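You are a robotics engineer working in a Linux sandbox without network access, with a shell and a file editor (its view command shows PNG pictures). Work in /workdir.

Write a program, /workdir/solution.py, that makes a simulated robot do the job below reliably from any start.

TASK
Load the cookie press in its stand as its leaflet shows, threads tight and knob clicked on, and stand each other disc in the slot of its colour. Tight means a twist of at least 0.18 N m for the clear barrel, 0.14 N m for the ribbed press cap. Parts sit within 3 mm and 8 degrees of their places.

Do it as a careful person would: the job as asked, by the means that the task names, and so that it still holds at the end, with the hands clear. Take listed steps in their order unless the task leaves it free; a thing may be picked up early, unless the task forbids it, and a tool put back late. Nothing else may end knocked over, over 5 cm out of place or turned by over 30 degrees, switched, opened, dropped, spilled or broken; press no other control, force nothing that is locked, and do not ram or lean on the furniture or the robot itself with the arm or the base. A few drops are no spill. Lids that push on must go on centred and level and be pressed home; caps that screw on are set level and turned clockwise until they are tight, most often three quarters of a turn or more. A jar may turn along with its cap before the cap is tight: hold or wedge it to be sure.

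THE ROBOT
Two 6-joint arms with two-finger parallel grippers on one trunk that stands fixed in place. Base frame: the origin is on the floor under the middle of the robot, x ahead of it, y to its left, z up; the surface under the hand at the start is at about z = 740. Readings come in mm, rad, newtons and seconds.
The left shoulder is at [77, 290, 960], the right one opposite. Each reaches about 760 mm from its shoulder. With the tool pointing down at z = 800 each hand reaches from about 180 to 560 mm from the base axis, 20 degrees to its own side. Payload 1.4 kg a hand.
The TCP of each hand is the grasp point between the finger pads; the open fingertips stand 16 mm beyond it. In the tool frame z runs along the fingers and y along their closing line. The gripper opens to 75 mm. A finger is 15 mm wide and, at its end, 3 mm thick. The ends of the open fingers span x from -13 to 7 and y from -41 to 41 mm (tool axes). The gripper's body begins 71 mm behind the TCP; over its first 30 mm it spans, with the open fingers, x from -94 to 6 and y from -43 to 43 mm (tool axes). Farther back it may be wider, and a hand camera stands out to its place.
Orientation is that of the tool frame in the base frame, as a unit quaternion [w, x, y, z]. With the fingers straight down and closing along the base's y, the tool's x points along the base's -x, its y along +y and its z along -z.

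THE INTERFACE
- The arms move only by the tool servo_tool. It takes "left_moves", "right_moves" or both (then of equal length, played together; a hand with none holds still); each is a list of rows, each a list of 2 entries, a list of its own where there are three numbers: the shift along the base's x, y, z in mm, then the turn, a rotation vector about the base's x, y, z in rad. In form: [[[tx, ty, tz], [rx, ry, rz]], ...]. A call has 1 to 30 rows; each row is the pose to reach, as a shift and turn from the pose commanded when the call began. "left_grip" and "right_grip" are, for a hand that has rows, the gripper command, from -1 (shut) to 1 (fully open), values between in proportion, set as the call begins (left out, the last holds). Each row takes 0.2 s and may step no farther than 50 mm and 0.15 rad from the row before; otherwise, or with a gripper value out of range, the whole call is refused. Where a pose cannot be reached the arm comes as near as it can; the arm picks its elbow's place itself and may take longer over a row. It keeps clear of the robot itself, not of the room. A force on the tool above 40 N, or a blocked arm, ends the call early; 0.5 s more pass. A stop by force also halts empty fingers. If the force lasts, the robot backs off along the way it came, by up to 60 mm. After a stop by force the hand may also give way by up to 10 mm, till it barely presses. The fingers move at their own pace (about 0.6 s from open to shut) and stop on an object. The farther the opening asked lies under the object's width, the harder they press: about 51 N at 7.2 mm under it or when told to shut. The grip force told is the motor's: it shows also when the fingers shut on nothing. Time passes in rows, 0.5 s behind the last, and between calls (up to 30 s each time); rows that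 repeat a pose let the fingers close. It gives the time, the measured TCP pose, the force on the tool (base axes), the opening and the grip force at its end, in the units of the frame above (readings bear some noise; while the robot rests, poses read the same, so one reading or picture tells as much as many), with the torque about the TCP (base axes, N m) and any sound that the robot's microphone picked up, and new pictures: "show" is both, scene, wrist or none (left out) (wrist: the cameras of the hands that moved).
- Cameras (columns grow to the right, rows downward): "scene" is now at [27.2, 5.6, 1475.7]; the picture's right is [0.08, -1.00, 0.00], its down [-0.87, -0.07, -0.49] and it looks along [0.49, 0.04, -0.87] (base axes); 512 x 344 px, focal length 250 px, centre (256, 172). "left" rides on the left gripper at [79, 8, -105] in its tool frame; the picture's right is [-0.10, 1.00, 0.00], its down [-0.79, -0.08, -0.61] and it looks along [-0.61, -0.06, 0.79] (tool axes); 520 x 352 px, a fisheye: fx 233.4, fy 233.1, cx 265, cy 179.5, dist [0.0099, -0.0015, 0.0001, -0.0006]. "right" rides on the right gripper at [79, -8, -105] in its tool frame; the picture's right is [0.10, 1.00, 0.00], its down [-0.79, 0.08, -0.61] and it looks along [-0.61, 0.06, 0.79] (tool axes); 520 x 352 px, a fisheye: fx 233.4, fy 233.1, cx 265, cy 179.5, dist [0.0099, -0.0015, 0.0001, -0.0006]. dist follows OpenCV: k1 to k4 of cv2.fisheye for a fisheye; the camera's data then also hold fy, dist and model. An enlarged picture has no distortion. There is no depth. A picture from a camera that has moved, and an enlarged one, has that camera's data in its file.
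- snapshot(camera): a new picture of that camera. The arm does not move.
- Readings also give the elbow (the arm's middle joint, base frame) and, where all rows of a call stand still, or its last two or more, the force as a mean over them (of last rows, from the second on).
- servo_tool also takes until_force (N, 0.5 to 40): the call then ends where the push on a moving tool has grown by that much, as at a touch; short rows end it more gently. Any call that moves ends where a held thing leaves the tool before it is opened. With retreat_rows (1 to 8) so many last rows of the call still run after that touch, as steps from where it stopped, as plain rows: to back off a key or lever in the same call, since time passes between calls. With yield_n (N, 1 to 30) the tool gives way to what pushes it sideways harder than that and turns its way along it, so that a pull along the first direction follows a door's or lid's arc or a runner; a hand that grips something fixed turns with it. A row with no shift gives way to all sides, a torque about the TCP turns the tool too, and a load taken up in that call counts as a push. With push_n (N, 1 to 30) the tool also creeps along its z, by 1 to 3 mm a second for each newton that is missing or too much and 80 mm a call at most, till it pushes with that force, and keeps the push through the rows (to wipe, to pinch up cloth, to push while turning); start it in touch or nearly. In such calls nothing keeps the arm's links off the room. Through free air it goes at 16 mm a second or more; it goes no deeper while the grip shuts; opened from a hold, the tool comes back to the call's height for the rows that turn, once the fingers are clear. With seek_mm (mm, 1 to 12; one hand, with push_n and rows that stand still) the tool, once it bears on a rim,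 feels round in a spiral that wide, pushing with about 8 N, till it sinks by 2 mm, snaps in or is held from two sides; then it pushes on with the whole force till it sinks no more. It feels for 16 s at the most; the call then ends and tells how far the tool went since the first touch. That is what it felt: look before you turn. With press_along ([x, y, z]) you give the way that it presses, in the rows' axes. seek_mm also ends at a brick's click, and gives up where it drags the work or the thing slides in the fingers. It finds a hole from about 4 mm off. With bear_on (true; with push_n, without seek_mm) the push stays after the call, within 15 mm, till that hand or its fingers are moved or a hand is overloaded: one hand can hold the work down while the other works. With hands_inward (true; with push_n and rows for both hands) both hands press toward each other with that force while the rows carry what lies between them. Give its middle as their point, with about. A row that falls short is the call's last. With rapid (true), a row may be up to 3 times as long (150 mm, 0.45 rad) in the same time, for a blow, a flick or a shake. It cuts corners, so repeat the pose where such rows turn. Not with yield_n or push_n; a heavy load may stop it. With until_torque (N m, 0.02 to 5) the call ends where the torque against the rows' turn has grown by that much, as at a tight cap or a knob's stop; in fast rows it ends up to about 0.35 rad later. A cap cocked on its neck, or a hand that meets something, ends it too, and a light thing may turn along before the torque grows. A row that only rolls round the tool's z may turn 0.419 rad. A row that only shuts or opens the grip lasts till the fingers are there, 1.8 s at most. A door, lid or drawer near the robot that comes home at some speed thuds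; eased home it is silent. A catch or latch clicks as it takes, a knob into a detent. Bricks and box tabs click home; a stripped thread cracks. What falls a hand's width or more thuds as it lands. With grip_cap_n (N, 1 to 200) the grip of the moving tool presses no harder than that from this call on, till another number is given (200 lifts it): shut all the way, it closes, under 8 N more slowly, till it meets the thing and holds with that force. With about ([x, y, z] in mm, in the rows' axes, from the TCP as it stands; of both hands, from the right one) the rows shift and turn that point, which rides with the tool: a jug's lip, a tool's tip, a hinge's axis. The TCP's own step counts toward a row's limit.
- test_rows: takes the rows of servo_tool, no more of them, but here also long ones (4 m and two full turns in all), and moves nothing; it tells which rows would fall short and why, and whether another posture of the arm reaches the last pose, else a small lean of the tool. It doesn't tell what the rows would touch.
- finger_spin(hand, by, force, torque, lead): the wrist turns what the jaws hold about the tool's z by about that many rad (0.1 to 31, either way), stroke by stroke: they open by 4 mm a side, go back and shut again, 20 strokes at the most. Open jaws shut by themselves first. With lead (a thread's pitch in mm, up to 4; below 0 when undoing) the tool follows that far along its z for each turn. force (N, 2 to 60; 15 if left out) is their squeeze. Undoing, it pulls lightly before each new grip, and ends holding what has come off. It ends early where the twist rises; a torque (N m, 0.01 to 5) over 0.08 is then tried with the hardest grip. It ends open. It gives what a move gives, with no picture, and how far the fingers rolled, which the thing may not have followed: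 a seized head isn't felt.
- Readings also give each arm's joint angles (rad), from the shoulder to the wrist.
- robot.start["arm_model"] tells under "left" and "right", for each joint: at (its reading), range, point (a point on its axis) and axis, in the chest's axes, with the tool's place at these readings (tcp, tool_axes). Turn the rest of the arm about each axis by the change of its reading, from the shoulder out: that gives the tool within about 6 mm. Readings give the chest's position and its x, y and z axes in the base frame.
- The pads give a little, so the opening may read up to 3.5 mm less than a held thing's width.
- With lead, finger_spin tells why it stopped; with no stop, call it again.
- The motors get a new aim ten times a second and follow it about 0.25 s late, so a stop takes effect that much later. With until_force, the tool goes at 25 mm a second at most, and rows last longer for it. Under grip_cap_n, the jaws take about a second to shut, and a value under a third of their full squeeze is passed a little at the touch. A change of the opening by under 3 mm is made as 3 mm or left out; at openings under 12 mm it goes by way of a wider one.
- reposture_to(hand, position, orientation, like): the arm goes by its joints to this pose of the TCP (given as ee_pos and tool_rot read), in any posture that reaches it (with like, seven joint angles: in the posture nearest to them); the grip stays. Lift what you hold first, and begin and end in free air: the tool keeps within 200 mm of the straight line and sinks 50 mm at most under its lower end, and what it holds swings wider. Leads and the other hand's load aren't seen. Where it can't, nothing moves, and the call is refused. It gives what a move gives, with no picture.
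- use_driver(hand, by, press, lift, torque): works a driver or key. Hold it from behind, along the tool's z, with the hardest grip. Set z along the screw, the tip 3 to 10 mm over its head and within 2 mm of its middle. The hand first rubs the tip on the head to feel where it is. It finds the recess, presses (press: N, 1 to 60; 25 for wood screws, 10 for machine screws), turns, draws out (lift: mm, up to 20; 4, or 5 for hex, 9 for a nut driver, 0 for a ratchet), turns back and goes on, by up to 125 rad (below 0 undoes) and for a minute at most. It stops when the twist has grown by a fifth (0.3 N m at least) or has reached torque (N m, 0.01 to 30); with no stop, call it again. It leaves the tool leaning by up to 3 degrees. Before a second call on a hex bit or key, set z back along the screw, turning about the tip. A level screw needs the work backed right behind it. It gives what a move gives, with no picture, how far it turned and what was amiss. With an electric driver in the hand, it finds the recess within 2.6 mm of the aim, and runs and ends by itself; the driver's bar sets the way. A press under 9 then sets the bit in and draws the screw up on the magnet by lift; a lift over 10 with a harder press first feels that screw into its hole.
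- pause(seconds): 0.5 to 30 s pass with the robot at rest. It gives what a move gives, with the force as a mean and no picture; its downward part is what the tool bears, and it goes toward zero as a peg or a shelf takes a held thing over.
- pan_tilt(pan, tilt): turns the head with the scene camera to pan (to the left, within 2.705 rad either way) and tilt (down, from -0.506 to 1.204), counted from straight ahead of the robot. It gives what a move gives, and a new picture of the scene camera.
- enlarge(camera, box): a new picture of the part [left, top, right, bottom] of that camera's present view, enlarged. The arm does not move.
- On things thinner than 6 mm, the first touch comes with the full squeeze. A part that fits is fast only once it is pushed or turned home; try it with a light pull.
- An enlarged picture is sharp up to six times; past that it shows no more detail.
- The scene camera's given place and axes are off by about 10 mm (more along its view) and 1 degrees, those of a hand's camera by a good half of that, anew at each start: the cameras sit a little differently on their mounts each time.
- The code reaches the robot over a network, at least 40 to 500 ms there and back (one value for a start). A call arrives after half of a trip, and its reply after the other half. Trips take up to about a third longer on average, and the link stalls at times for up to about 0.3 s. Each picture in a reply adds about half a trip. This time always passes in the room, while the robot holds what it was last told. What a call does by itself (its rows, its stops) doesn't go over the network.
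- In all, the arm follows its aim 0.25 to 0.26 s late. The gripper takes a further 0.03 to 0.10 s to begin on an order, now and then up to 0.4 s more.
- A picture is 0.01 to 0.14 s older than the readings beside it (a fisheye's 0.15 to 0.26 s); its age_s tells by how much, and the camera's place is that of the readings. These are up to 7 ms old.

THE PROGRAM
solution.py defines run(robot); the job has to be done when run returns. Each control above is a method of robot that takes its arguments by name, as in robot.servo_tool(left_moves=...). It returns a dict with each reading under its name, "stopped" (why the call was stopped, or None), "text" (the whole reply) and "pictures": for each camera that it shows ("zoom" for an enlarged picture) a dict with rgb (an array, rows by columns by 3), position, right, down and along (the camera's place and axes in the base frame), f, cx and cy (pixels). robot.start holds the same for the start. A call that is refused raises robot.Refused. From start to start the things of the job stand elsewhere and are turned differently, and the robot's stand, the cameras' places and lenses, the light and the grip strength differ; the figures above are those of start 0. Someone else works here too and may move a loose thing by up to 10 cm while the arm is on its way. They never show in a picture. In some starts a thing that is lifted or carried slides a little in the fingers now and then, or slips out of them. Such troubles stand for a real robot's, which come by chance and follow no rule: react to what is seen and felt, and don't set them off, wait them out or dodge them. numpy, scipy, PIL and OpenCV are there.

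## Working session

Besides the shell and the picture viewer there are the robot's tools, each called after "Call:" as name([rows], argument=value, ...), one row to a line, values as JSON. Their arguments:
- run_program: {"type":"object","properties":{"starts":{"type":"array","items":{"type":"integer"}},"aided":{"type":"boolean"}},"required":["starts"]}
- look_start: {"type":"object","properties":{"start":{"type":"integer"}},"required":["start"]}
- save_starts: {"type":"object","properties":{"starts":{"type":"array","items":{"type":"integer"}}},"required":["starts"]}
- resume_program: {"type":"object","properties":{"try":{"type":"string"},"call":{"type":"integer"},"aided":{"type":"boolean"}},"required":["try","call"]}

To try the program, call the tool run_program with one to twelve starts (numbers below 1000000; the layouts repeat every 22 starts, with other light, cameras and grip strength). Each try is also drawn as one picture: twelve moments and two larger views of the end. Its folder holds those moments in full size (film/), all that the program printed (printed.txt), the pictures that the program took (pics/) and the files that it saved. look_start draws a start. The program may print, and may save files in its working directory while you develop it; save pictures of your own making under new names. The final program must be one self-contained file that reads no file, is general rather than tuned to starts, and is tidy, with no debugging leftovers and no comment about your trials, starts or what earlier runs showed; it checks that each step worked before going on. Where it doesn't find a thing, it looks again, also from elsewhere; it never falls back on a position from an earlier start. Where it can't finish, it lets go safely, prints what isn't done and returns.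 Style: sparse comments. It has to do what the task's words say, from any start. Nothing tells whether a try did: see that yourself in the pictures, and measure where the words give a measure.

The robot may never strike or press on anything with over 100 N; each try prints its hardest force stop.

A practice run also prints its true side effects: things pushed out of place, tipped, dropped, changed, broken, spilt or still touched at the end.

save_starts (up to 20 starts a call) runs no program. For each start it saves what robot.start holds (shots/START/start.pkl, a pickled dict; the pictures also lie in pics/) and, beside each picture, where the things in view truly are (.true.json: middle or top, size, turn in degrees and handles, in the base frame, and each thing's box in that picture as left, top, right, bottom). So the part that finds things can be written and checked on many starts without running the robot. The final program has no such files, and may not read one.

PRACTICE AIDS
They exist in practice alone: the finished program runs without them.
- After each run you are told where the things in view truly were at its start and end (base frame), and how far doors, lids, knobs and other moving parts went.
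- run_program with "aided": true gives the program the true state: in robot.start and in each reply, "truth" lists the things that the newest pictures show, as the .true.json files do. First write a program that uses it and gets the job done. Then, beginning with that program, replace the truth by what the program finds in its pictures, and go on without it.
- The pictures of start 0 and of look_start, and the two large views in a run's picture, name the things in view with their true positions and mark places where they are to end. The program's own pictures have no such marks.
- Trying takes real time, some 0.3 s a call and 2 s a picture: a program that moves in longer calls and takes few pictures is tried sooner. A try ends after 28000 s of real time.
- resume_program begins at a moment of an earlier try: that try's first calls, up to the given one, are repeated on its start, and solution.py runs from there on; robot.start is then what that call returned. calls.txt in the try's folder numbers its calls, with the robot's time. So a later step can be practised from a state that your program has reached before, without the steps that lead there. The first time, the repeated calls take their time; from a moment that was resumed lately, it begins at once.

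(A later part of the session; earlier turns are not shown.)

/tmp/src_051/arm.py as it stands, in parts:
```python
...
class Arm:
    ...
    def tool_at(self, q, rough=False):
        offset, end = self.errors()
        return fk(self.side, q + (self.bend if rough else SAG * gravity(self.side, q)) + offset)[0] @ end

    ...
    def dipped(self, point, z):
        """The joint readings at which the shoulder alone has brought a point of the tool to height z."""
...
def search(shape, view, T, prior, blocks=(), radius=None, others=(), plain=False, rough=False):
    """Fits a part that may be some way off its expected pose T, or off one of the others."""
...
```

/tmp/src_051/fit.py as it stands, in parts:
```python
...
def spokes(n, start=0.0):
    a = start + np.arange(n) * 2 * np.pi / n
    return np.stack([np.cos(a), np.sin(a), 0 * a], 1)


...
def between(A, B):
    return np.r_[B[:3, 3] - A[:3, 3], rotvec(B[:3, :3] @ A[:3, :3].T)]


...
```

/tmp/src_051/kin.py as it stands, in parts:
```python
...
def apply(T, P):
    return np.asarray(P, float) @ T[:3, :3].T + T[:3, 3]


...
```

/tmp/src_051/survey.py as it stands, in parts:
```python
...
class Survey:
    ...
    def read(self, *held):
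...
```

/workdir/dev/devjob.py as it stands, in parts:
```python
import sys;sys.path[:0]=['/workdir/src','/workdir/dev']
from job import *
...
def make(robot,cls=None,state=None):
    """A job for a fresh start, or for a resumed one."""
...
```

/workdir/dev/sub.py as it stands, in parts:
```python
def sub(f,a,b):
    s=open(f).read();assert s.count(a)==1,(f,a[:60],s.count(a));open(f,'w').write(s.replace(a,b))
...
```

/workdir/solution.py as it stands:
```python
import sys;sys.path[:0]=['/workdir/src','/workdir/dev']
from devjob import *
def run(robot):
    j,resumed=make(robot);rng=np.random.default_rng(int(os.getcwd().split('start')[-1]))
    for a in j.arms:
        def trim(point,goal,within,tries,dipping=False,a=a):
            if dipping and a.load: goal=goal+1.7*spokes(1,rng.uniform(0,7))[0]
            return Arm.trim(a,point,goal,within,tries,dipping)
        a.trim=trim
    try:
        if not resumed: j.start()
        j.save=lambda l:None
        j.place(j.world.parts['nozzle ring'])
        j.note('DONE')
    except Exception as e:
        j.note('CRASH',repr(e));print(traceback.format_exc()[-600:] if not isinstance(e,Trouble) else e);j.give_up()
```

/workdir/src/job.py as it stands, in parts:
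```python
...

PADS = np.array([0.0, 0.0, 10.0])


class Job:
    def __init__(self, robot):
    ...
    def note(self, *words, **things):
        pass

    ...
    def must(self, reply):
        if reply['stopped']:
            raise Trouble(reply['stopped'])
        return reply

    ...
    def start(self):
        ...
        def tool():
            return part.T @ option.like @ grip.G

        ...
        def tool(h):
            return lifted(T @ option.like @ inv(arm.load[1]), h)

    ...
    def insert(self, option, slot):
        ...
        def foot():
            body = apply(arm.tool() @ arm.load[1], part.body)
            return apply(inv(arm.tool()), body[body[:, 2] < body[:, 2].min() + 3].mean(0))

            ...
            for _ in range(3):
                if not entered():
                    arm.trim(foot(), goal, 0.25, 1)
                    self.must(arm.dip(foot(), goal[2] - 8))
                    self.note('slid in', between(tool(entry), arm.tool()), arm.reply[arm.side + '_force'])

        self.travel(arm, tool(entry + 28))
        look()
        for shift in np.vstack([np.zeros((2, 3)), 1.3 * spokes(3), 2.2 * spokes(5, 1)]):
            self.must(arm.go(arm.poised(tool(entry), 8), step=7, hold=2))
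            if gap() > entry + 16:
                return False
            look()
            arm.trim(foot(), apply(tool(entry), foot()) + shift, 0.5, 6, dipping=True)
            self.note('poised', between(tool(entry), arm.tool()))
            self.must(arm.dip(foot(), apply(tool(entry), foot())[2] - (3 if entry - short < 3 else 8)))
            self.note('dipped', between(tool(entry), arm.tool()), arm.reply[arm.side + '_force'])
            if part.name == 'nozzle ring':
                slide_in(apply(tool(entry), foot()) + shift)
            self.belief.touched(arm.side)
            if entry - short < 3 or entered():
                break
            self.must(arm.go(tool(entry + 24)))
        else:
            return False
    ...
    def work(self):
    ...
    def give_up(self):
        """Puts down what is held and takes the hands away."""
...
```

Call:
run_program(starts=[314,243,300,301,305,307,319,321], aided=true)

```text
start 314: the program ran to its end; ended at 178 s after 126 calls; force stops 0; side effects: none; picture: runs/055_start314/film.png
truly, at the start (base frame, mm): slate press stand middle [448.0, -150.0, 755.0], turned -93.0 degrees; nozzle ring middle [324.0, -14.0, 750.0], turned 34.0 degrees; tree disc middle [350.0, 206.0, 759.0], turned -116.0 degrees; chilled dough log middle [320.0, -195.0, 765.0], turned -165.0 degrees; press piston middle [341.0, -303.0, 779.0], turned -100.0 degrees; star disc middle [581.0, -178.0, 769.0], turned 7.0 degrees; heart disc middle [572.0, -106.0, 769.0], turned 7.0 degrees; fish disc middle [586.0, -214.0, 769.0], turned 7.0 degrees; shell disc middle [577.0, -142.0, 769.0], turned 7.0 degrees; clear barrel middle [472.0, 122.0, 764.0], turned 169.0 degrees; ribbed press cap middle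 [477.0, -403.0, 748.0], turned -170.0 degrees; black palm knob middle [616.0, -412.0, 754.0], turned 51.0 degrees; disc rest middle [350.0, 206.0, 749.0], turned 64.0 degrees; dough coaster middle [375.0, -435.0, 742.0], turned 90.0 degrees; white disc holder middle [579.0, -160.0, 749.0], turned -83.0 degrees; purple lead middle [365.0, 320.0, 742.0]
truly, at the end (base frame, mm): slate press stand middle [448.0, -150.0, 755.0], turned -93.0 degrees; nozzle ring middle [453.0, -65.0, 772.0], turned 88.0 degrees; tree disc middle [350.0, 206.0, 759.0], turned -116.0 degrees; chilled dough log middle [320.0, -195.0, 765.0], turned -165.0 degrees; press piston middle [341.0, -303.0, 779.0], turned -100.0 degrees; star disc middle [581.0, -178.0, 769.0], turned 7.0 degrees; heart disc middle [572.0, -106.0, 769.0], turned 7.0 degrees; fish disc middle [586.0, -214.0, 769.0], turned 7.0 degrees; shell disc middle [577.0, -142.0, 769.0], turned 7.0 degrees; clear barrel middle [472.0, 122.0, 764.0], turned 169.0 degrees; ribbed press cap middle [477.0, -403.0, 748.0], turned -170.0 degrees; black palm knob middle [616.0, -412.0, 754.0], turned 51.0 degrees; white disc holder middle [579.0, -160.0, 749.0], turned -83.0 degrees; cookie press leaflet middle [744.0, -102.0, 873.0], turned -89.0 degrees; disc rest middle [350.0, 206.0, 749.0], turned 64.0 degrees; blue lead middle [365.0, 436.0, 742.0]

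start 243: the program ran to its end; ended at 82 s after 53 calls; force stops 0; side effects: none; picture: runs/055_start243/film.png
truly, at the start (base frame, mm): slate press stand middle [618.0, 102.0, 755.0], turned -101.0 degrees; nozzle ring middle [450.0, -41.0, 750.0], turned -143.0 degrees; tree disc middle [493.0, 98.0, 759.0], turned -77.0 degrees; chilled dough log middle [440.0, -289.0, 765.0], turned -23.0 degrees; press piston middle [525.0, -321.0, 779.0], turned -174.0 degrees; star disc middle [561.0, -223.0, 769.0], turned -3.0 degrees; heart disc middle [564.0, -151.0, 769.0], turned -3.0 degrees; fish disc middle [559.0, -259.0, 769.0], turned -3.0 degrees; shell disc middle [563.0, -187.0, 769.0], turned -3.0 degrees; clear barrel middle [392.0, 191.0, 764.0], turned -120.0 degrees; ribbed press cap middle [708.0, -199.0, 748.0], turned 1.0 degrees; black palm knob middle [567.0, -389.0, 754.0], turned -61.0 degrees; dough coaster middle [475.0, -435.0, 742.0], turned 90.0 degrees; disc rest middle [493.0, 98.0, 749.0], turned 103.0 degrees; purple lead middle [465.0, 320.0, 742.0]
truly, at the end (base frame, mm): slate press stand middle [618.0, 102.0, 755.0], turned -101.0 degrees; nozzle ring middle [634.0, 186.0, 772.0], turned -101.0 degrees; tree disc middle [493.0, 98.0, 759.0], turned -77.0 degrees; chilled dough log middle [440.0, -289.0, 765.0], turned -23.0 degrees; press piston middle [525.0, -321.0, 779.0], turned -174.0 degrees; star disc middle [561.0, -223.0, 769.0], turned -3.0 degrees; heart disc middle [564.0, -151.0, 769.0], turned -3.0 degrees; fish disc middle [559.0, -259.0, 769.0], turned -3.0 degrees; shell disc middle [563.0, -187.0, 769.0], turned -3.0 degrees; clear barrel middle [392.0, 191.0, 764.0], turned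 -120.0 degrees; ribbed press cap middle [708.0, -199.0, 748.0], turned 1.0 degrees; black palm knob middle [567.0, -389.0, 754.0], turned -61.0 degrees; purple work lamp middle [670.0, 295.0, 784.0], turned -90.0 degrees; purple round plug middle [563.0, 294.0, 746.0], turned -90.0 degrees; disc rest middle [493.0, 98.0, 749.0], turned 103.0 degrees; purple flat plug middle [562.0, 346.0, 745.0], turned -90.0 degrees

start 300: the program ran to its end; ended at 96 s after 52 calls; force stops 0; side effects: none; picture: runs/055_start300/film.png
truly, at the start (base frame, mm): slate press stand middle [359.0, -53.0, 755.0], turned 92.0 degrees; nozzle ring middle [647.0, 366.0, 750.0], turned 74.0 degrees; tree disc middle [389.0, 336.0, 759.0], turned -98.0 degrees; chilled dough log middle [525.0, 5.0, 765.0], turned -116.0 degrees; press piston middle [574.0, -219.0, 779.0], turned -151.0 degrees; star disc middle [518.0, 123.0, 769.0], turned -29.0 degrees; heart disc middle [553.0, 186.0, 769.0], turned -29.0 degrees; fish disc middle [501.0, 92.0, 769.0], turned -29.0 degrees; shell disc middle [536.0, 155.0, 769.0], turned -29.0 degrees; clear barrel middle [395.0, 177.0, 764.0], turned 119.0 degrees; ribbed press cap middle [608.0, -8.0, 748.0], turned -177.0 degrees; black palm knob middle [707.0, -280.0, 754.0], turned -87.0 degrees; dough coaster middle [425.0, -285.0, 742.0], turned 90.0 degrees; disc rest middle [389.0, 336.0, 749.0], turned 82.0 degrees; white disc holder middle [527.0, 139.0, 749.0], turned -119.0 degrees; purple lead middle [415.0, 470.0, 742.0]
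truly, at the end (base frame, mm): slate press stand middle [359.0, -53.0, 755.0], turned 92.0 degrees; nozzle ring middle [362.0, -139.0, 773.0], turned -28.0 degrees; tree disc middle [389.0, 336.0, 759.0], turned -98.0 degrees; chilled dough log middle [525.0, 5.0, 765.0], turned -116.0 degrees; press piston middle [574.0, -219.0, 779.0], turned -151.0 degrees; star disc middle [518.0, 123.0, 769.0], turned -29.0 degrees; heart disc middle [553.0, 186.0, 769.0], turned -29.0 degrees; fish disc middle [501.0, 92.0, 769.0], turned -29.0 degrees; shell disc middle [536.0, 155.0, 769.0], turned -29.0 degrees; clear barrel middle [395.0, 177.0, 764.0], turned 119.0 degrees; ribbed press cap middle [608.0, -8.0, 748.0], turned -177.0 degrees; black palm knob middle [707.0, -280.0, 754.0], turned -87.0 degrees; dough coaster middle [425.0, -285.0, 742.0], turned 90.0 degrees; white disc holder middle [527.0, 139.0, 749.0], turned -119.0 degrees

start 301: the program ran to its end; ended at 92 s after 51 calls; force stops 0; side effects: none; picture: runs/055_start301/film.png
truly, at the start (base frame, mm): slate press stand middle [405.0, 15.0, 755.0], turned -90.0 degrees; nozzle ring middle [522.0, 162.0, 750.0], turned 11.0 degrees; tree disc middle [444.0, 370.0, 759.0], turned -91.0 degrees; chilled dough log middle [457.0, -206.0, 765.0], turned -154.0 degrees; press piston middle [349.0, -212.0, 779.0], turned -101.0 degrees; heart disc middle [510.0, 77.0, 769.0], turned -4.0 degrees; fish disc middle [503.0, -31.0, 769.0], turned -4.0 degrees; shell disc middle [508.0, 41.0, 769.0], turned -4.0 degrees; clear barrel middle [390.0, 223.0, 764.0], turned 174.0 degrees; ribbed press cap middle [285.0, 96.0, 748.0], turned 103.0 degrees; black palm knob middle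 [608.0, -250.0, 754.0], turned -66.0 degrees; dough coaster middle [325.0, -285.0, 742.0], turned 90.0 degrees; white disc holder middle [507.0, 23.0, 749.0], turned -94.0 degrees; disc rest middle [444.0, 370.0, 749.0], turned 89.0 degrees; purple round plug middle [413.0, 444.0, 746.0], turned -90.0 degrees; purple lead middle [315.0, 470.0, 742.0]
truly, at the end (base frame, mm): slate press stand middle [405.0, 15.0, 755.0], turned -90.0 degrees; nozzle ring middle [405.0, 100.0, 772.0], turned 31.0 degrees; tree disc middle [444.0, 370.0, 759.0], turned -91.0 degrees; chilled dough log middle [457.0, -206.0, 765.0], turned -154.0 degrees; press piston middle [349.0, -212.0, 779.0], turned -101.0 degrees; star disc middle [505.0, 5.0, 769.0], turned -4.0 degrees; heart disc middle [510.0, 77.0, 769.0], turned -4.0 degrees; fish disc middle [503.0, -31.0, 769.0], turned -4.0 degrees; shell disc middle [508.0, 41.0, 769.0], turned -4.0 degrees; clear barrel middle [390.0, 223.0, 764.0], turned 174.0 degrees; ribbed press cap middle [285.0, 96.0, 748.0], turned 103.0 degrees; black palm knob middle [608.0, -250.0, 754.0], turned -66.0 degrees; white disc holder middle [507.0, 23.0, 749.0], turned -94.0 degrees; cookie press leaflet middle [690.0, 71.0, 873.0], turned -90.0 degrees; disc rest middle [444.0, 370.0, 749.0], turned 89.0 degrees; purple round plug middle [413.0, 444.0, 746.0], turned -90.0 degrees

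start 305: the program ran to its end; ended at 84 s after 50 calls; force stops 0; side effects: none; picture: runs/055_start305/film.png
truly, at the start (base frame, mm): slate press stand middle [453.0, -152.0, 755.0], turned -100.0 degrees; nozzle ring middle [592.0, 27.0, 750.0], turned -130.0 degrees; tree disc middle [331.0, 100.0, 759.0], turned -83.0 degrees; chilled dough log middle [317.0, -215.0, 765.0], turned 68.0 degrees; press piston middle [548.0, -342.0, 779.0], turned 2.0 degrees; star disc middle [601.0, -148.0, 769.0], turned 10.0 degrees; heart disc middle [589.0, -77.0, 769.0], turned 10.0 degrees; fish disc middle [607.0, -183.0, 769.0], turned 10.0 degrees; shell disc middle [595.0, -112.0, 769.0], turned 10.0 degrees; clear barrel middle [569.0, 155.0, 764.0], turned 88.0 degrees; ribbed press cap middle [530.0, -430.0, 748.0], turned 138.0 degrees; black palm knob middle [331.0, -279.0, 754.0], turned -82.0 degrees; disc rest middle [331.0, 100.0, 749.0], turned 97.0 degrees; dough coaster middle [375.0, -435.0, 742.0], turned 90.0 degrees; white disc holder middle [598.0, -130.0, 749.0], turned -80.0 degrees; purple lead middle [365.0, 320.0, 742.0]
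truly, at the end (base frame, mm): slate press stand middle [453.0, -152.0, 755.0], turned -100.0 degrees; nozzle ring middle [468.0, -68.0, 773.0], turned -160.0 degrees; tree disc middle [331.0, 100.0, 759.0], turned -83.0 degrees; chilled dough log middle [317.0, -215.0, 765.0], turned 68.0 degrees; press piston middle [548.0, -342.0, 779.0], turned 2.0 degrees; star disc middle [601.0, -148.0, 769.0], turned 10.0 degrees; heart disc middle [589.0, -77.0, 769.0], turned 10.0 degrees; fish disc middle [607.0, -183.0, 769.0], turned 10.0 degrees; clear barrel middle [569.0, 155.0, 764.0], turned 88.0 degrees; ribbed press cap middle [530.0, -430.0, 748.0], turned 138.0 degrees; black palm knob middle [331.0, -279.0, 754.0], turned -82.0 degrees; white disc holder middle [598.0, -130.0, 749.0], turned -80.0 degrees; disc rest middle [331.0, 100.0, 749.0], turned 97.0 degrees; cookie press leaflet middle [758.0, -185.0, 873.0], turned -89.0 degrees; dough coaster middle [375.0, -435.0, 742.0], turned 90.0 degrees

start 307: the program ran to its end; ended at 70 s after 43 calls; force stops 0; side effects: none; picture: runs/055_start307/film.png
truly, at the start (base frame, mm): slate press stand middle [366.0, -15.0, 755.0], turned -89.0 degrees; nozzle ring middle [222.0, 37.0, 750.0], turned -113.0 degrees; tree disc middle [236.0, 294.0, 759.0], turned -99.0 degrees; chilled dough log middle [302.0, -203.0, 765.0], turned 3.0 degrees; press piston middle [329.0, 192.0, 779.0], turned 167.0 degrees; star disc middle [481.0, -113.0, 769.0], turned 7.0 degrees; heart disc middle [473.0, -41.0, 769.0], turned 7.0 degrees; fish disc middle [485.0, -149.0, 769.0], turned 7.0 degrees; shell disc middle [477.0, -77.0, 769.0], turned 7.0 degrees; clear barrel middle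 [461.0, 222.0, 764.0], turned -108.0 degrees; ribbed press cap middle [215.0, -195.0, 748.0], turned -140.0 degrees; black palm knob middle [251.0, -88.0, 754.0], turned 65.0 degrees; disc rest middle [236.0, 294.0, 749.0], turned 81.0 degrees; white disc holder middle [479.0, -95.0, 749.0], turned -83.0 degrees; dough coaster middle [275.0, -335.0, 742.0], turned 90.0 degrees; purple round plug middle [363.0, 394.0, 746.0], turned -90.0 degrees
truly, at the end (base frame, mm): slate press stand middle [366.0, -15.0, 755.0], turned -89.0 degrees; nozzle ring middle [365.0, 70.0, 772.0], turned 151.0 degrees; tree disc middle [236.0, 294.0, 759.0], turned -99.0 degrees; chilled dough log middle [302.0, -203.0, 765.0], turned 3.0 degrees; press piston middle [329.0, 192.0, 779.0], turned 167.0 degrees; star disc middle [481.0, -113.0, 769.0], turned 7.0 degrees; heart disc middle [473.0, -41.0, 769.0], turned 7.0 degrees; shell disc middle [477.0, -77.0, 769.0], turned 7.0 degrees; clear barrel middle [461.0, 222.0, 764.0], turned -108.0 degrees; ribbed press cap middle [215.0, -195.0, 748.0], turned -140.0 degrees; black palm knob middle [251.0, -88.0, 754.0], turned 65.0 degrees; white disc holder middle [479.0, -95.0, 749.0], turned -83.0 degrees; disc rest middle [236.0, 294.0, 749.0], turned 81.0 degrees; cookie press leaflet middle [654.0, -55.0, 873.0], turned -88.0 degrees; purple lead middle [265.0, 420.0, 742.0]; blue lead middle [265.0, 536.0, 742.0]

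start 319: the program ran to its end; ended at 77 s after 47 calls; force stops 0; side effects: none; picture: runs/055_start319/film.png
truly, at the start (base frame, mm): slate press stand middle [400.0, -14.0, 755.0], turned -135.0 degrees; nozzle ring middle [571.0, 244.0, 750.0], turned 99.0 degrees; tree disc middle [389.0, 244.0, 759.0], turned -88.0 degrees; chilled dough log middle [306.0, -340.0, 765.0], turned 178.0 degrees; press piston middle [360.0, -190.0, 779.0], turned -35.0 degrees; star disc middle [593.0, -12.0, 769.0], turned -7.0 degrees; heart disc middle [602.0, 60.0, 769.0], turned -7.0 degrees; fish disc middle [588.0, -48.0, 769.0], turned -7.0 degrees; shell disc middle [597.0, 24.0, 769.0], turned -7.0 degrees; clear barrel middle [399.0, 350.0, 765.0], turned -4.0 degrees; ribbed press cap middle [460.0, -227.0, 748.0], turned -50.0 degrees; black palm knob middle [551.0, -262.0, 754.0], turned 33.0 degrees; disc rest middle [389.0, 244.0, 749.0], turned 92.0 degrees; dough coaster middle [375.0, -335.0, 742.0], turned 90.0 degrees; purple round plug middle [463.0, 394.0, 746.0], turned -90.0 degrees; purple lead middle [365.0, 420.0, 742.0]
truly, at the end (base frame, mm): slate press stand middle [400.0, -14.0, 755.0], turned -135.0 degrees; nozzle ring middle [460.0, 46.0, 773.0], turned 45.0 degrees; tree disc middle [389.0, 244.0, 759.0], turned -88.0 degrees; chilled dough log middle [306.0, -340.0, 765.0], turned 178.0 degrees; press piston middle [360.0, -190.0, 779.0], turned -35.0 degrees; star disc middle [593.0, -12.0, 769.0], turned -7.0 degrees; heart disc middle [602.0, 60.0, 769.0], turned -7.0 degrees; fish disc middle [588.0, -48.0, 769.0], turned -7.0 degrees; shell disc middle [597.0, 24.0, 769.0], turned -7.0 degrees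; clear barrel middle [399.0, 350.0, 765.0], turned -4.0 degrees; ribbed press cap middle [460.0, -227.0, 748.0], turned -50.0 degrees; black palm knob middle [551.0, -262.0, 754.0], turned 33.0 degrees; white disc holder middle [595.0, 6.0, 749.0], turned -97.0 degrees; disc rest middle [389.0, 244.0, 749.0], turned 92.0 degrees; cookie press leaflet middle [764.0, 28.0, 873.0], turned -92.0 degrees; purple round plug middle [463.0, 394.0, 746.0], turned -90.0 degrees

start 321: the program ran to its end; ended at 92 s after 46 calls; force stops 0; side effects: none; picture: runs/055_start321/film.png
truly, at the start (base frame, mm): slate press stand middle [421.0, -9.0, 755.0], turned -83.0 degrees; nozzle ring middle [285.0, 311.0, 750.0], turned -60.0 degrees; tree disc middle [274.0, 199.0, 759.0], turned -59.0 degrees; chilled dough log middle [466.0, -194.0, 765.0], turned -77.0 degrees; press piston middle [610.0, -347.0, 779.0], turned -67.0 degrees; star disc middle [548.0, -115.0, 769.0], turned 1.0 degrees; heart disc middle [546.0, -43.0, 769.0], turned 1.0 degrees; fish disc middle [549.0, -151.0, 769.0], turned 1.0 degrees; shell disc middle [547.0, -79.0, 769.0], turned 1.0 degrees; clear barrel middle [438.0, 252.0, 764.0], turned -16.0 degrees; ribbed press cap middle [267.0, -108.0, 748.0], turned 33.0 degrees; black palm knob middle [291.0, -193.0, 754.0], turned -16.0 degrees; disc rest middle [274.0, 199.0, 749.0], turned 121.0 degrees; dough coaster middle [325.0, -335.0, 742.0], turned 90.0 degrees; purple round plug middle [413.0, 394.0, 746.0], turned -90.0 degrees; purple lead middle [315.0, 420.0, 742.0]
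truly, at the end (base frame, mm): slate press stand middle [421.0, -9.0, 755.0], turned -83.0 degrees; nozzle ring middle [411.0, 75.0, 773.0], turned -143.0 degrees; tree disc middle [274.0, 199.0, 759.0], turned -59.0 degrees; chilled dough log middle [466.0, -194.0, 765.0], turned -77.0 degrees; press piston middle [610.0, -347.0, 779.0], turned -67.0 degrees; star disc middle [548.0, -115.0, 769.0], turned 1.0 degrees; heart disc middle [546.0, -43.0, 769.0], turned 1.0 degrees; fish disc middle [549.0, -151.0, 769.0], turned 1.0 degrees; shell disc middle [547.0, -79.0, 769.0], turned 1.0 degrees; clear barrel middle [438.0, 252.0, 764.0], turned -16.0 degrees; ribbed press cap middle [267.0, -108.0, 748.0], turned 33.0 degrees; black palm knob middle [291.0, -193.0, 754.0], turned -16.0 degrees; disc rest middle [274.0, 199.0, 749.0], turned 121.0 degrees; white disc holder middle [547.0, -97.0, 749.0], turned -89.0 degrees; purple round plug middle [413.0, 394.0, 746.0], turned -90.0 degrees; cookie press leaflet middle [726.0, -74.0, 873.0], turned -91.0 degrees
```

```bash
cd /workdir && . dev/env; cp dev/solution_051.py solution.py; for d in runs/055_*; do echo "== $d"; grep -E "dipped|slid in|TROUBLE| down |pressed|plan" $d/notes.txt | cut -c1-100 | head -34; done
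```

```text
== runs/055_start243
 18    31 plan nozzle ring left above 38 0.92 1.49 None None
 44    73 dipped [-1.3 -1.1 -0.6|0.1 0.0 0.0] [-3.4, 0.1, 3.1]
 47    76 slid in [0.2 0.2 -6.1|0.2 -0.2 0.2] [-0.6, -0.7, 3.2]
 48    78 down [0.3 0.1 1.8|0.1 -0.2 -0.0] [-6.8, 0.7, 1.4] []
 49    79 pressed [-0.1 -0.1 -1.1|0.0 0.1 -0.1] [-3.5, 0.8, 4.0] []
== runs/055_start300
 18    33 plan nozzle ring left above 52 4.70 1.00 None None
 33    64 TROUBLE the stand is not where it was
 38    73 plan nozzle ring left above 52 4.70 1.00 None None
 46    90 dipped [-0.7 0.0 -5.6|0.3 -0.2 0.0] [-1.0, 1.2, 2.0]
 47    91 down [-0.7 -1.1 0.9|-0.0 -0.2 -0.2] [-1.5, -0.3, 1.0] []
 48    92 pressed [-0.8 -0.2 -0.7|-0.0 0.2 0.1] [0.8, -1.9, 3.8] []
== runs/055_start301
 18    37 plan nozzle ring left above 8 0.30 0.11 None None
 39    77 dipped [-1.9 1.5 -1.3|0.1 0.6 0.3] [-4.9, 2.3, 2.9]
 42    81 slid in [-1.7 1.1 -1.8|0.2 0.8 0.2] [-3.2, 2.2, 8.7]
 45    85 slid in [-1.2 0.8 -2.6|0.3 1.0 0.2] [-4.0, 2.0, 10.2]
 46    86 down [-1.0 0.4 6.2|0.4 0.6 0.2] [3.5, -2.1, 6.7] []
 47    88 pressed [-1.0 0.5 5.9|0.3 0.5 0.0] [5.6, -3.3, 7.8] []
== runs/055_start305
 18    35 plan nozzle ring left above 38 1.04 1.13 None None
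 44    78 dipped [-0.2 -1.3 -5.3|-0.2 -0.3 -0.3] [-0.6, -0.6, 2.1]
 45    79 down [0.2 -0.8 2.2|-0.3 -0.1 -0.1] [-2.3, 1.2, 1.7] []
 46    81 pressed [0.3 -0.2 -0.9|-0.0 -0.1 0.1] [-2.9, 0.7, 3.8] []
== runs/055_start307
 18    33 plan nozzle ring right above 38 4.06 1.04 None None
 34    61 dipped [-0.7 -1.9 -0.5|-0.4 0.1 -0.1] [-2.8, -2.1, 4.1]
 37    64 slid in [-0.1 0.6 -6.1|0.2 -0.0 -0.2] [-0.3, -1.6, 1.6]
 38    65 down [0.1 0.7 1.9|0.2 -0.1 -0.1] [-2.9, -1.1, 1.3] []
 39    66 pressed [-0.0 0.4 -0.2|0.0 -0.1 0.0] [0.4, 1.4, 4.7] []
== runs/055_start314
 18    33 plan nozzle ring right above 8 0.06 0.10 None None
 38    61 dipped [3.1 1.4 -1.8|0.3 -0.5 -0.1] [-4.9, -2.6, 3.7]
 41    64 slid in [2.7 1.3 -1.8|0.2 -0.3 -0.1] [-0.2, 0.4, 5.3]
 44    68 slid in [2.1 1.0 -2.2|-0.1 0.3 -0.1] [-3.3, -2.0, 7.8]
 47    71 slid in [1.5 1.4 -2.5|-0.2 0.5 -0.0] [-0.1, -0.1, 9.8]
 48    72 down [3.1 2.1 7.6|0.4 -0.7 -0.1] [4.0, 2.8, 2.1] []
 49    74 pressed [1.8 1.3 6.3|0.3 -0.5 -0.1] [-0.1, -0.9, 5.0] []
 53    77 TROUBLE the nozzle ring is not down in its seat
 58    84 plan nozzle ring right above 8 2.71 0.10 None None
 75   113 dipped [-0.2 -2.6 -1.1|0.1 0.4 0.2] [-0.3, 1.2, 3.8]
 78   116 slid in [-0.5 -1.4 -1.5|-0.0 0.3 0.4] [-2.7, -2.0, 6.5]
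 81   120 slid in [-0.3 -1.0 -2.2|-0.6 0.4 0.6] [2.8, 1.7, 9.3]
 82   121 down [-0.5 -0.7 6.5|-0.4 0.1 0.4] [4.6, 2.8, 5.9] []
 83   122 pressed [-0.7 -0.8 6.0|-0.4 0.2 0.4] [-1.5, -2.7, 6.0] []
 87   126 TROUBLE the nozzle ring is not down in its seat
 92   134 plan nozzle ring right above 16 1.78 0.40 None None
111   162 dipped [-0.6 -1.9 -1.4|-0.4 0.3 0.1] [-4.6, -2.4, 3.3]
114   166 slid in [-0.4 -1.0 -1.6|-0.6 0.1 0.1] [-2.9, -2.5, 6.9]
117   169 slid in [-0.6 -0.5 -2.0|-0.7 0.4 0.2] [-2.7, -1.6, 8.3]
120   172 slid in [-0.4 0.3 -2.7|-1.1 0.1 0.3] [-4.3, -3.1, 10.2]
121   174 down [0.3 0.0 6.3|-0.9 -0.0 0.1] [3.0, 2.8, 5.6] []
122   175 pressed [-0.1 -0.3 6.1|-0.5 -0.1 0.2] [-2.6, -0.1, 5.5] []
== runs/055_start319
 18    32 plan nozzle ring left above 16 0.27 0.35 None None
 35    64 dipped [-0.9 3.6 -0.8|0.3 0.3 0.1] [-4.8, 1.9, 3.5]
 38    67 slid in [1.3 0.9 -1.6|0.4 -0.2 -0.1] [-4.8, 3.5, 5.7]
 41    71 slid in [0.4 -0.1 -2.2|0.9 -0.4 -0.3] [-1.4, 2.8, 6.8]
 42    72 down [1.2 0.4 6.6|0.6 -0.7 -0.1] [3.5, -1.8, 6.6] []
 43    73 pressed [1.1 0.8 6.0|0.6 -0.6 -0.1] [0.4, -1.6, 7.5] []
== runs/055_start321
 18    39 plan nozzle ring left above 0 0.03 0.03 None None
 34    75 dipped [-0.1 -3.1 -1.0|0.1 -0.5 -0.6] [-2.1, 3.5, 5.1]
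 37    79 slid in [-0.7 -1.7 -1.1|0.2 0.0 -0.4] [-2.6, 1.7, 6.9]
 40    84 slid in [-0.8 1.4 -8.9|0.2 0.8 0.2] [-2.3, -0.8, 6.1]
 41    85 down [0.8 0.1 0.2|-0.4 -0.2 0.3] [9.8, -6.0, -2.5] []
 42    87 pressed [0.1 -0.8 -0.6|-0.1 -0.1 -0.0] [-4.2, 4.6, 2.3] []
```

```bash
cd /workdir && . dev/env; cp /tmp/src_051/job.py src/job.py; cat > /tmp/d2.py <<'E'
import glob,re,numpy as np,collections
from fit import spokes
P=np.vstack([np.zeros((2,3)),1.3*spokes(3),2.2*spokes(5,1)])[:,:2]
seqs=collections.defaultdict(list)
for f in sorted(glob.glob('runs/04[0-9]_*/notes.txt')+glob.glob('runs/050_*/notes.txt')):
    L=open(f).read().split('\n');part=None;cur=None
    for i,l in enumerate(L):
        m=re.search(r'plan (.*?) (left|right) (\S+) (\S+)',l)
        if m: part=m.group(1);cur=[];seqs[part].append((f[5:17]+' '+m.group(4),cur))
        m=re.search(r'dipped \[(\S+) (\S+) (\S+)\|',l)
        if m and cur is not None and len(cur)<10: cur.append((np.array([float(m.group(1)),float(m.group(2))]),' down ' in L[i+1]))
for p in ('nozzle ring','clear barrel','palm knob'):
    S=[(n,s) for n,s in seqs[p] if s];print(p,'dips per insert',sorted(collections.Counter(len(s) for n,s in S).items()))
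    pairs=[(s[k][0]-P[k],s[k+1][0]-P[k+1]) for n,s in S for k in range(len(s)-1)]
    a,b=(np.array(x) for x in zip(*pairs));print('  slope %.2f'%((a*b).sum()/(a*a).sum()),'rms',np.sqrt((a*a).sum(1).mean()).round(2),np.sqrt((b*b).sum(1).mean()).round(2),len(a))
    for n,s in S:
        if len(s)>3: print('  ',n,' '.join('%.1f,%.1f'%tuple(x-P[k]) for k,(x,ok) in enumerate(s)),s[-1][1])
E
python3 /tmp/d2.py
```

```text
Traceback (most recent call last):
  File "/tmp/d2.py", line 2, in <module>
    from fit import spokes
ModuleNotFoundError: No module named 'fit'
```

```bash
cd /workdir && . dev/env; PYTHONPATH=$PYTHONPATH:/workdir/src python3 /tmp/d2.py
```

```text
nozzle ring dips per insert [(1, 65), (2, 15), (3, 2), (4, 1), (10, 3)]
  slope 0.25 rms 1.45 1.26 49
   042_start133 32 0.8,0.2 -1.3,0.4 -0.3,-0.0 -0.6,0.4 0.8,-0.3 -1.2,0.6 -0.0,-0.6 0.7,-0.0 -0.1,-0.2 -1.0,-0.4 False
   047_start163 8 -1.7,1.7 -1.8,1.6 -0.5,0.4 0.6,-0.7 True
   049_start238 52 0.6,2.0 -0.1,2.1 -0.3,0.4 -0.4,1.3 1.1,1.6 -0.2,1.6 0.4,2.0 0.9,1.3 1.9,1.8 -0.8,-0.0 False
   050_start243 52 1.1,-1.8 -0.8,0.4 0.1,0.8 -0.2,0.1 1.5,-0.8 3.3,0.0 0.2,0.2 1.6,-0.2 -0.2,-0.7 1.6,1.0 False
clear barrel dips per insert [(1, 55), (2, 9), (3, 3), (4, 1), (9, 1), (10, 3)]
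  slope 0.35 rms 2.79 2.66 53
   047_start160 24 4.3,1.1 3.7,1.5 4.2,2.5 3.6,2.2 3.5,2.6 3.2,2.0 1.1,1.2 4.4,2.4 2.3,1.8 4.5,1.5 False
   047_start160 16 1.6,1.8 5.2,1.4 -1.6,-1.1 -0.9,-0.3 1.6,1.1 3.5,2.7 -0.1,-0.7 4.8,2.3 0.5,1.3 -2.3,-0.9 False
   047_start161 0 0.3,-0.6 0.7,-0.4 -0.4,0.4 1.9,-1.8 0.5,-1.5 0.6,-0.1 2.7,-1.0 -0.1,-0.1 -1.2,1.4 True
   049_start238 0 0.4,-0.1 -1.3,0.2 -1.0,1.0 0.8,-0.3 -0.5,0.4 0.1,0.5 2.7,-0.6 1.3,0.7 -0.1,0.8 -0.9,-1.0 False
   049_start240 8 3.2,1.1 -4.8,2.9 2.4,1.9 -1.2,-3.6 True
palm knob dips per insert [(1, 40), (2, 7), (3, 2), (4, 3), (5, 4), (7, 1)]
  slope 0.34 rms 2.74 2.32 42
   040_start109 8 1.2,-0.7 2.2,-1.6 0.3,0.3 0.7,-1.1 True
   041_start120 38 1.7,0.3 0.7,0.3 -0.6,-0.4 2.8,0.9 -0.3,0.9 True
   042_start128 32 2.4,1.9 2.5,3.1 0.7,1.2 -1.4,-1.6 True
   048_start222 24 2.1,1.0 1.9,1.7 1.9,1.6 0.8,1.1 4.0,2.2 0.9,1.9 -1.2,-0.6 True
   048_start230 38 2.0,1.6 2.8,3.5 1.8,0.6 1.1,1.1 -1.5,-0.9 True
   049_start236 24 0.7,1.9 1.2,1.3 1.3,1.1 0.9,2.0 -1.5,-0.5 True
   049_start253 32 2.2,1.6 2.8,1.9 1.5,0.8 1.8,3.4 -0.0,0.3 True
   050_start248 32 1.9,3.8 3.5,1.8 3.0,0.7 -1.4,-1.3 True
```

```bash
cd /workdir && . dev/env; python3 - <<'E'
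from sub import sub
sub('src/job.py',"""        for shift in np.vstack([np.zeros((2, 3)), 1.3 * spokes(3), 2.2 * spokes(5, 1)]):
""","""        misses = [np.zeros(3)]
        for shift in AIMS * (0.5 if part.name == 'nozzle ring' else 1):
""")
sub('src/job.py',"""            arm.trim(foot(), apply(tool(entry), foot()) + shift, 0.5, 6, dipping=True)
            self.note('poised', between(tool(entry), arm.tool()))
            self.must(arm.dip(foot(), apply(tool(entry), foot())[2] - (3 if entry - short < 3 else 8)))
""","""            aim = apply(tool(entry), foot()) + shift - np.mean(misses, 0)
            arm.trim(foot(), aim, 0.5, 6, dipping=True)
            self.note('poised', between(tool(entry), arm.tool()))
            self.must(arm.dip(foot(), aim[2] - (3 if entry - short < 3 else 8)))
            misses.append(np.clip(apply(arm.tool_at(arm.dipped(foot(), aim[2])), foot()) - aim, -3, 3) * [1, 1, 0])
            self.note('miss', misses[-1])
""")
sub('src/job.py',"""PADS = np.array([0.0, 0.0, 10.0])
""","""PADS = np.array([0.0, 0.0, 10.0])
# where to aim, try after try, about the middle of a seat
AIMS = np.vstack([np.zeros((3, 3)), 1.3 * spokes(3), np.zeros(3), 2.2 * spokes(5, 1)])
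""")
E
cat > dev/sol_bias.py <<'E'
import sys;sys.path[:0]=['/workdir/src','/workdir/dev']
from devjob import *
def run(robot):
    j,resumed=make(robot);rng=np.random.default_rng(int(os.getcwd().split('start')[-1]));off=1.6*spokes(1,rng.uniform(0,7))[0]
    for a in j.arms:
        def trim(point,goal,within,tries,dipping=False,a=a):
            if dipping and a.load: goal=goal+off
            return Arm.trim(a,point,goal,within,tries,dipping)
        a.trim=trim
    try:
        if not resumed: j.start()
        j.work()
        j.note('DONE')
    except Exception as e:
        j.note('CRASH',repr(e));print(traceback.format_exc()[-600:] if not isinstance(e,Trouble) else e);j.give_up()
E
cp dev/sol_bias.py solution.py
```

```text
(no output)
```

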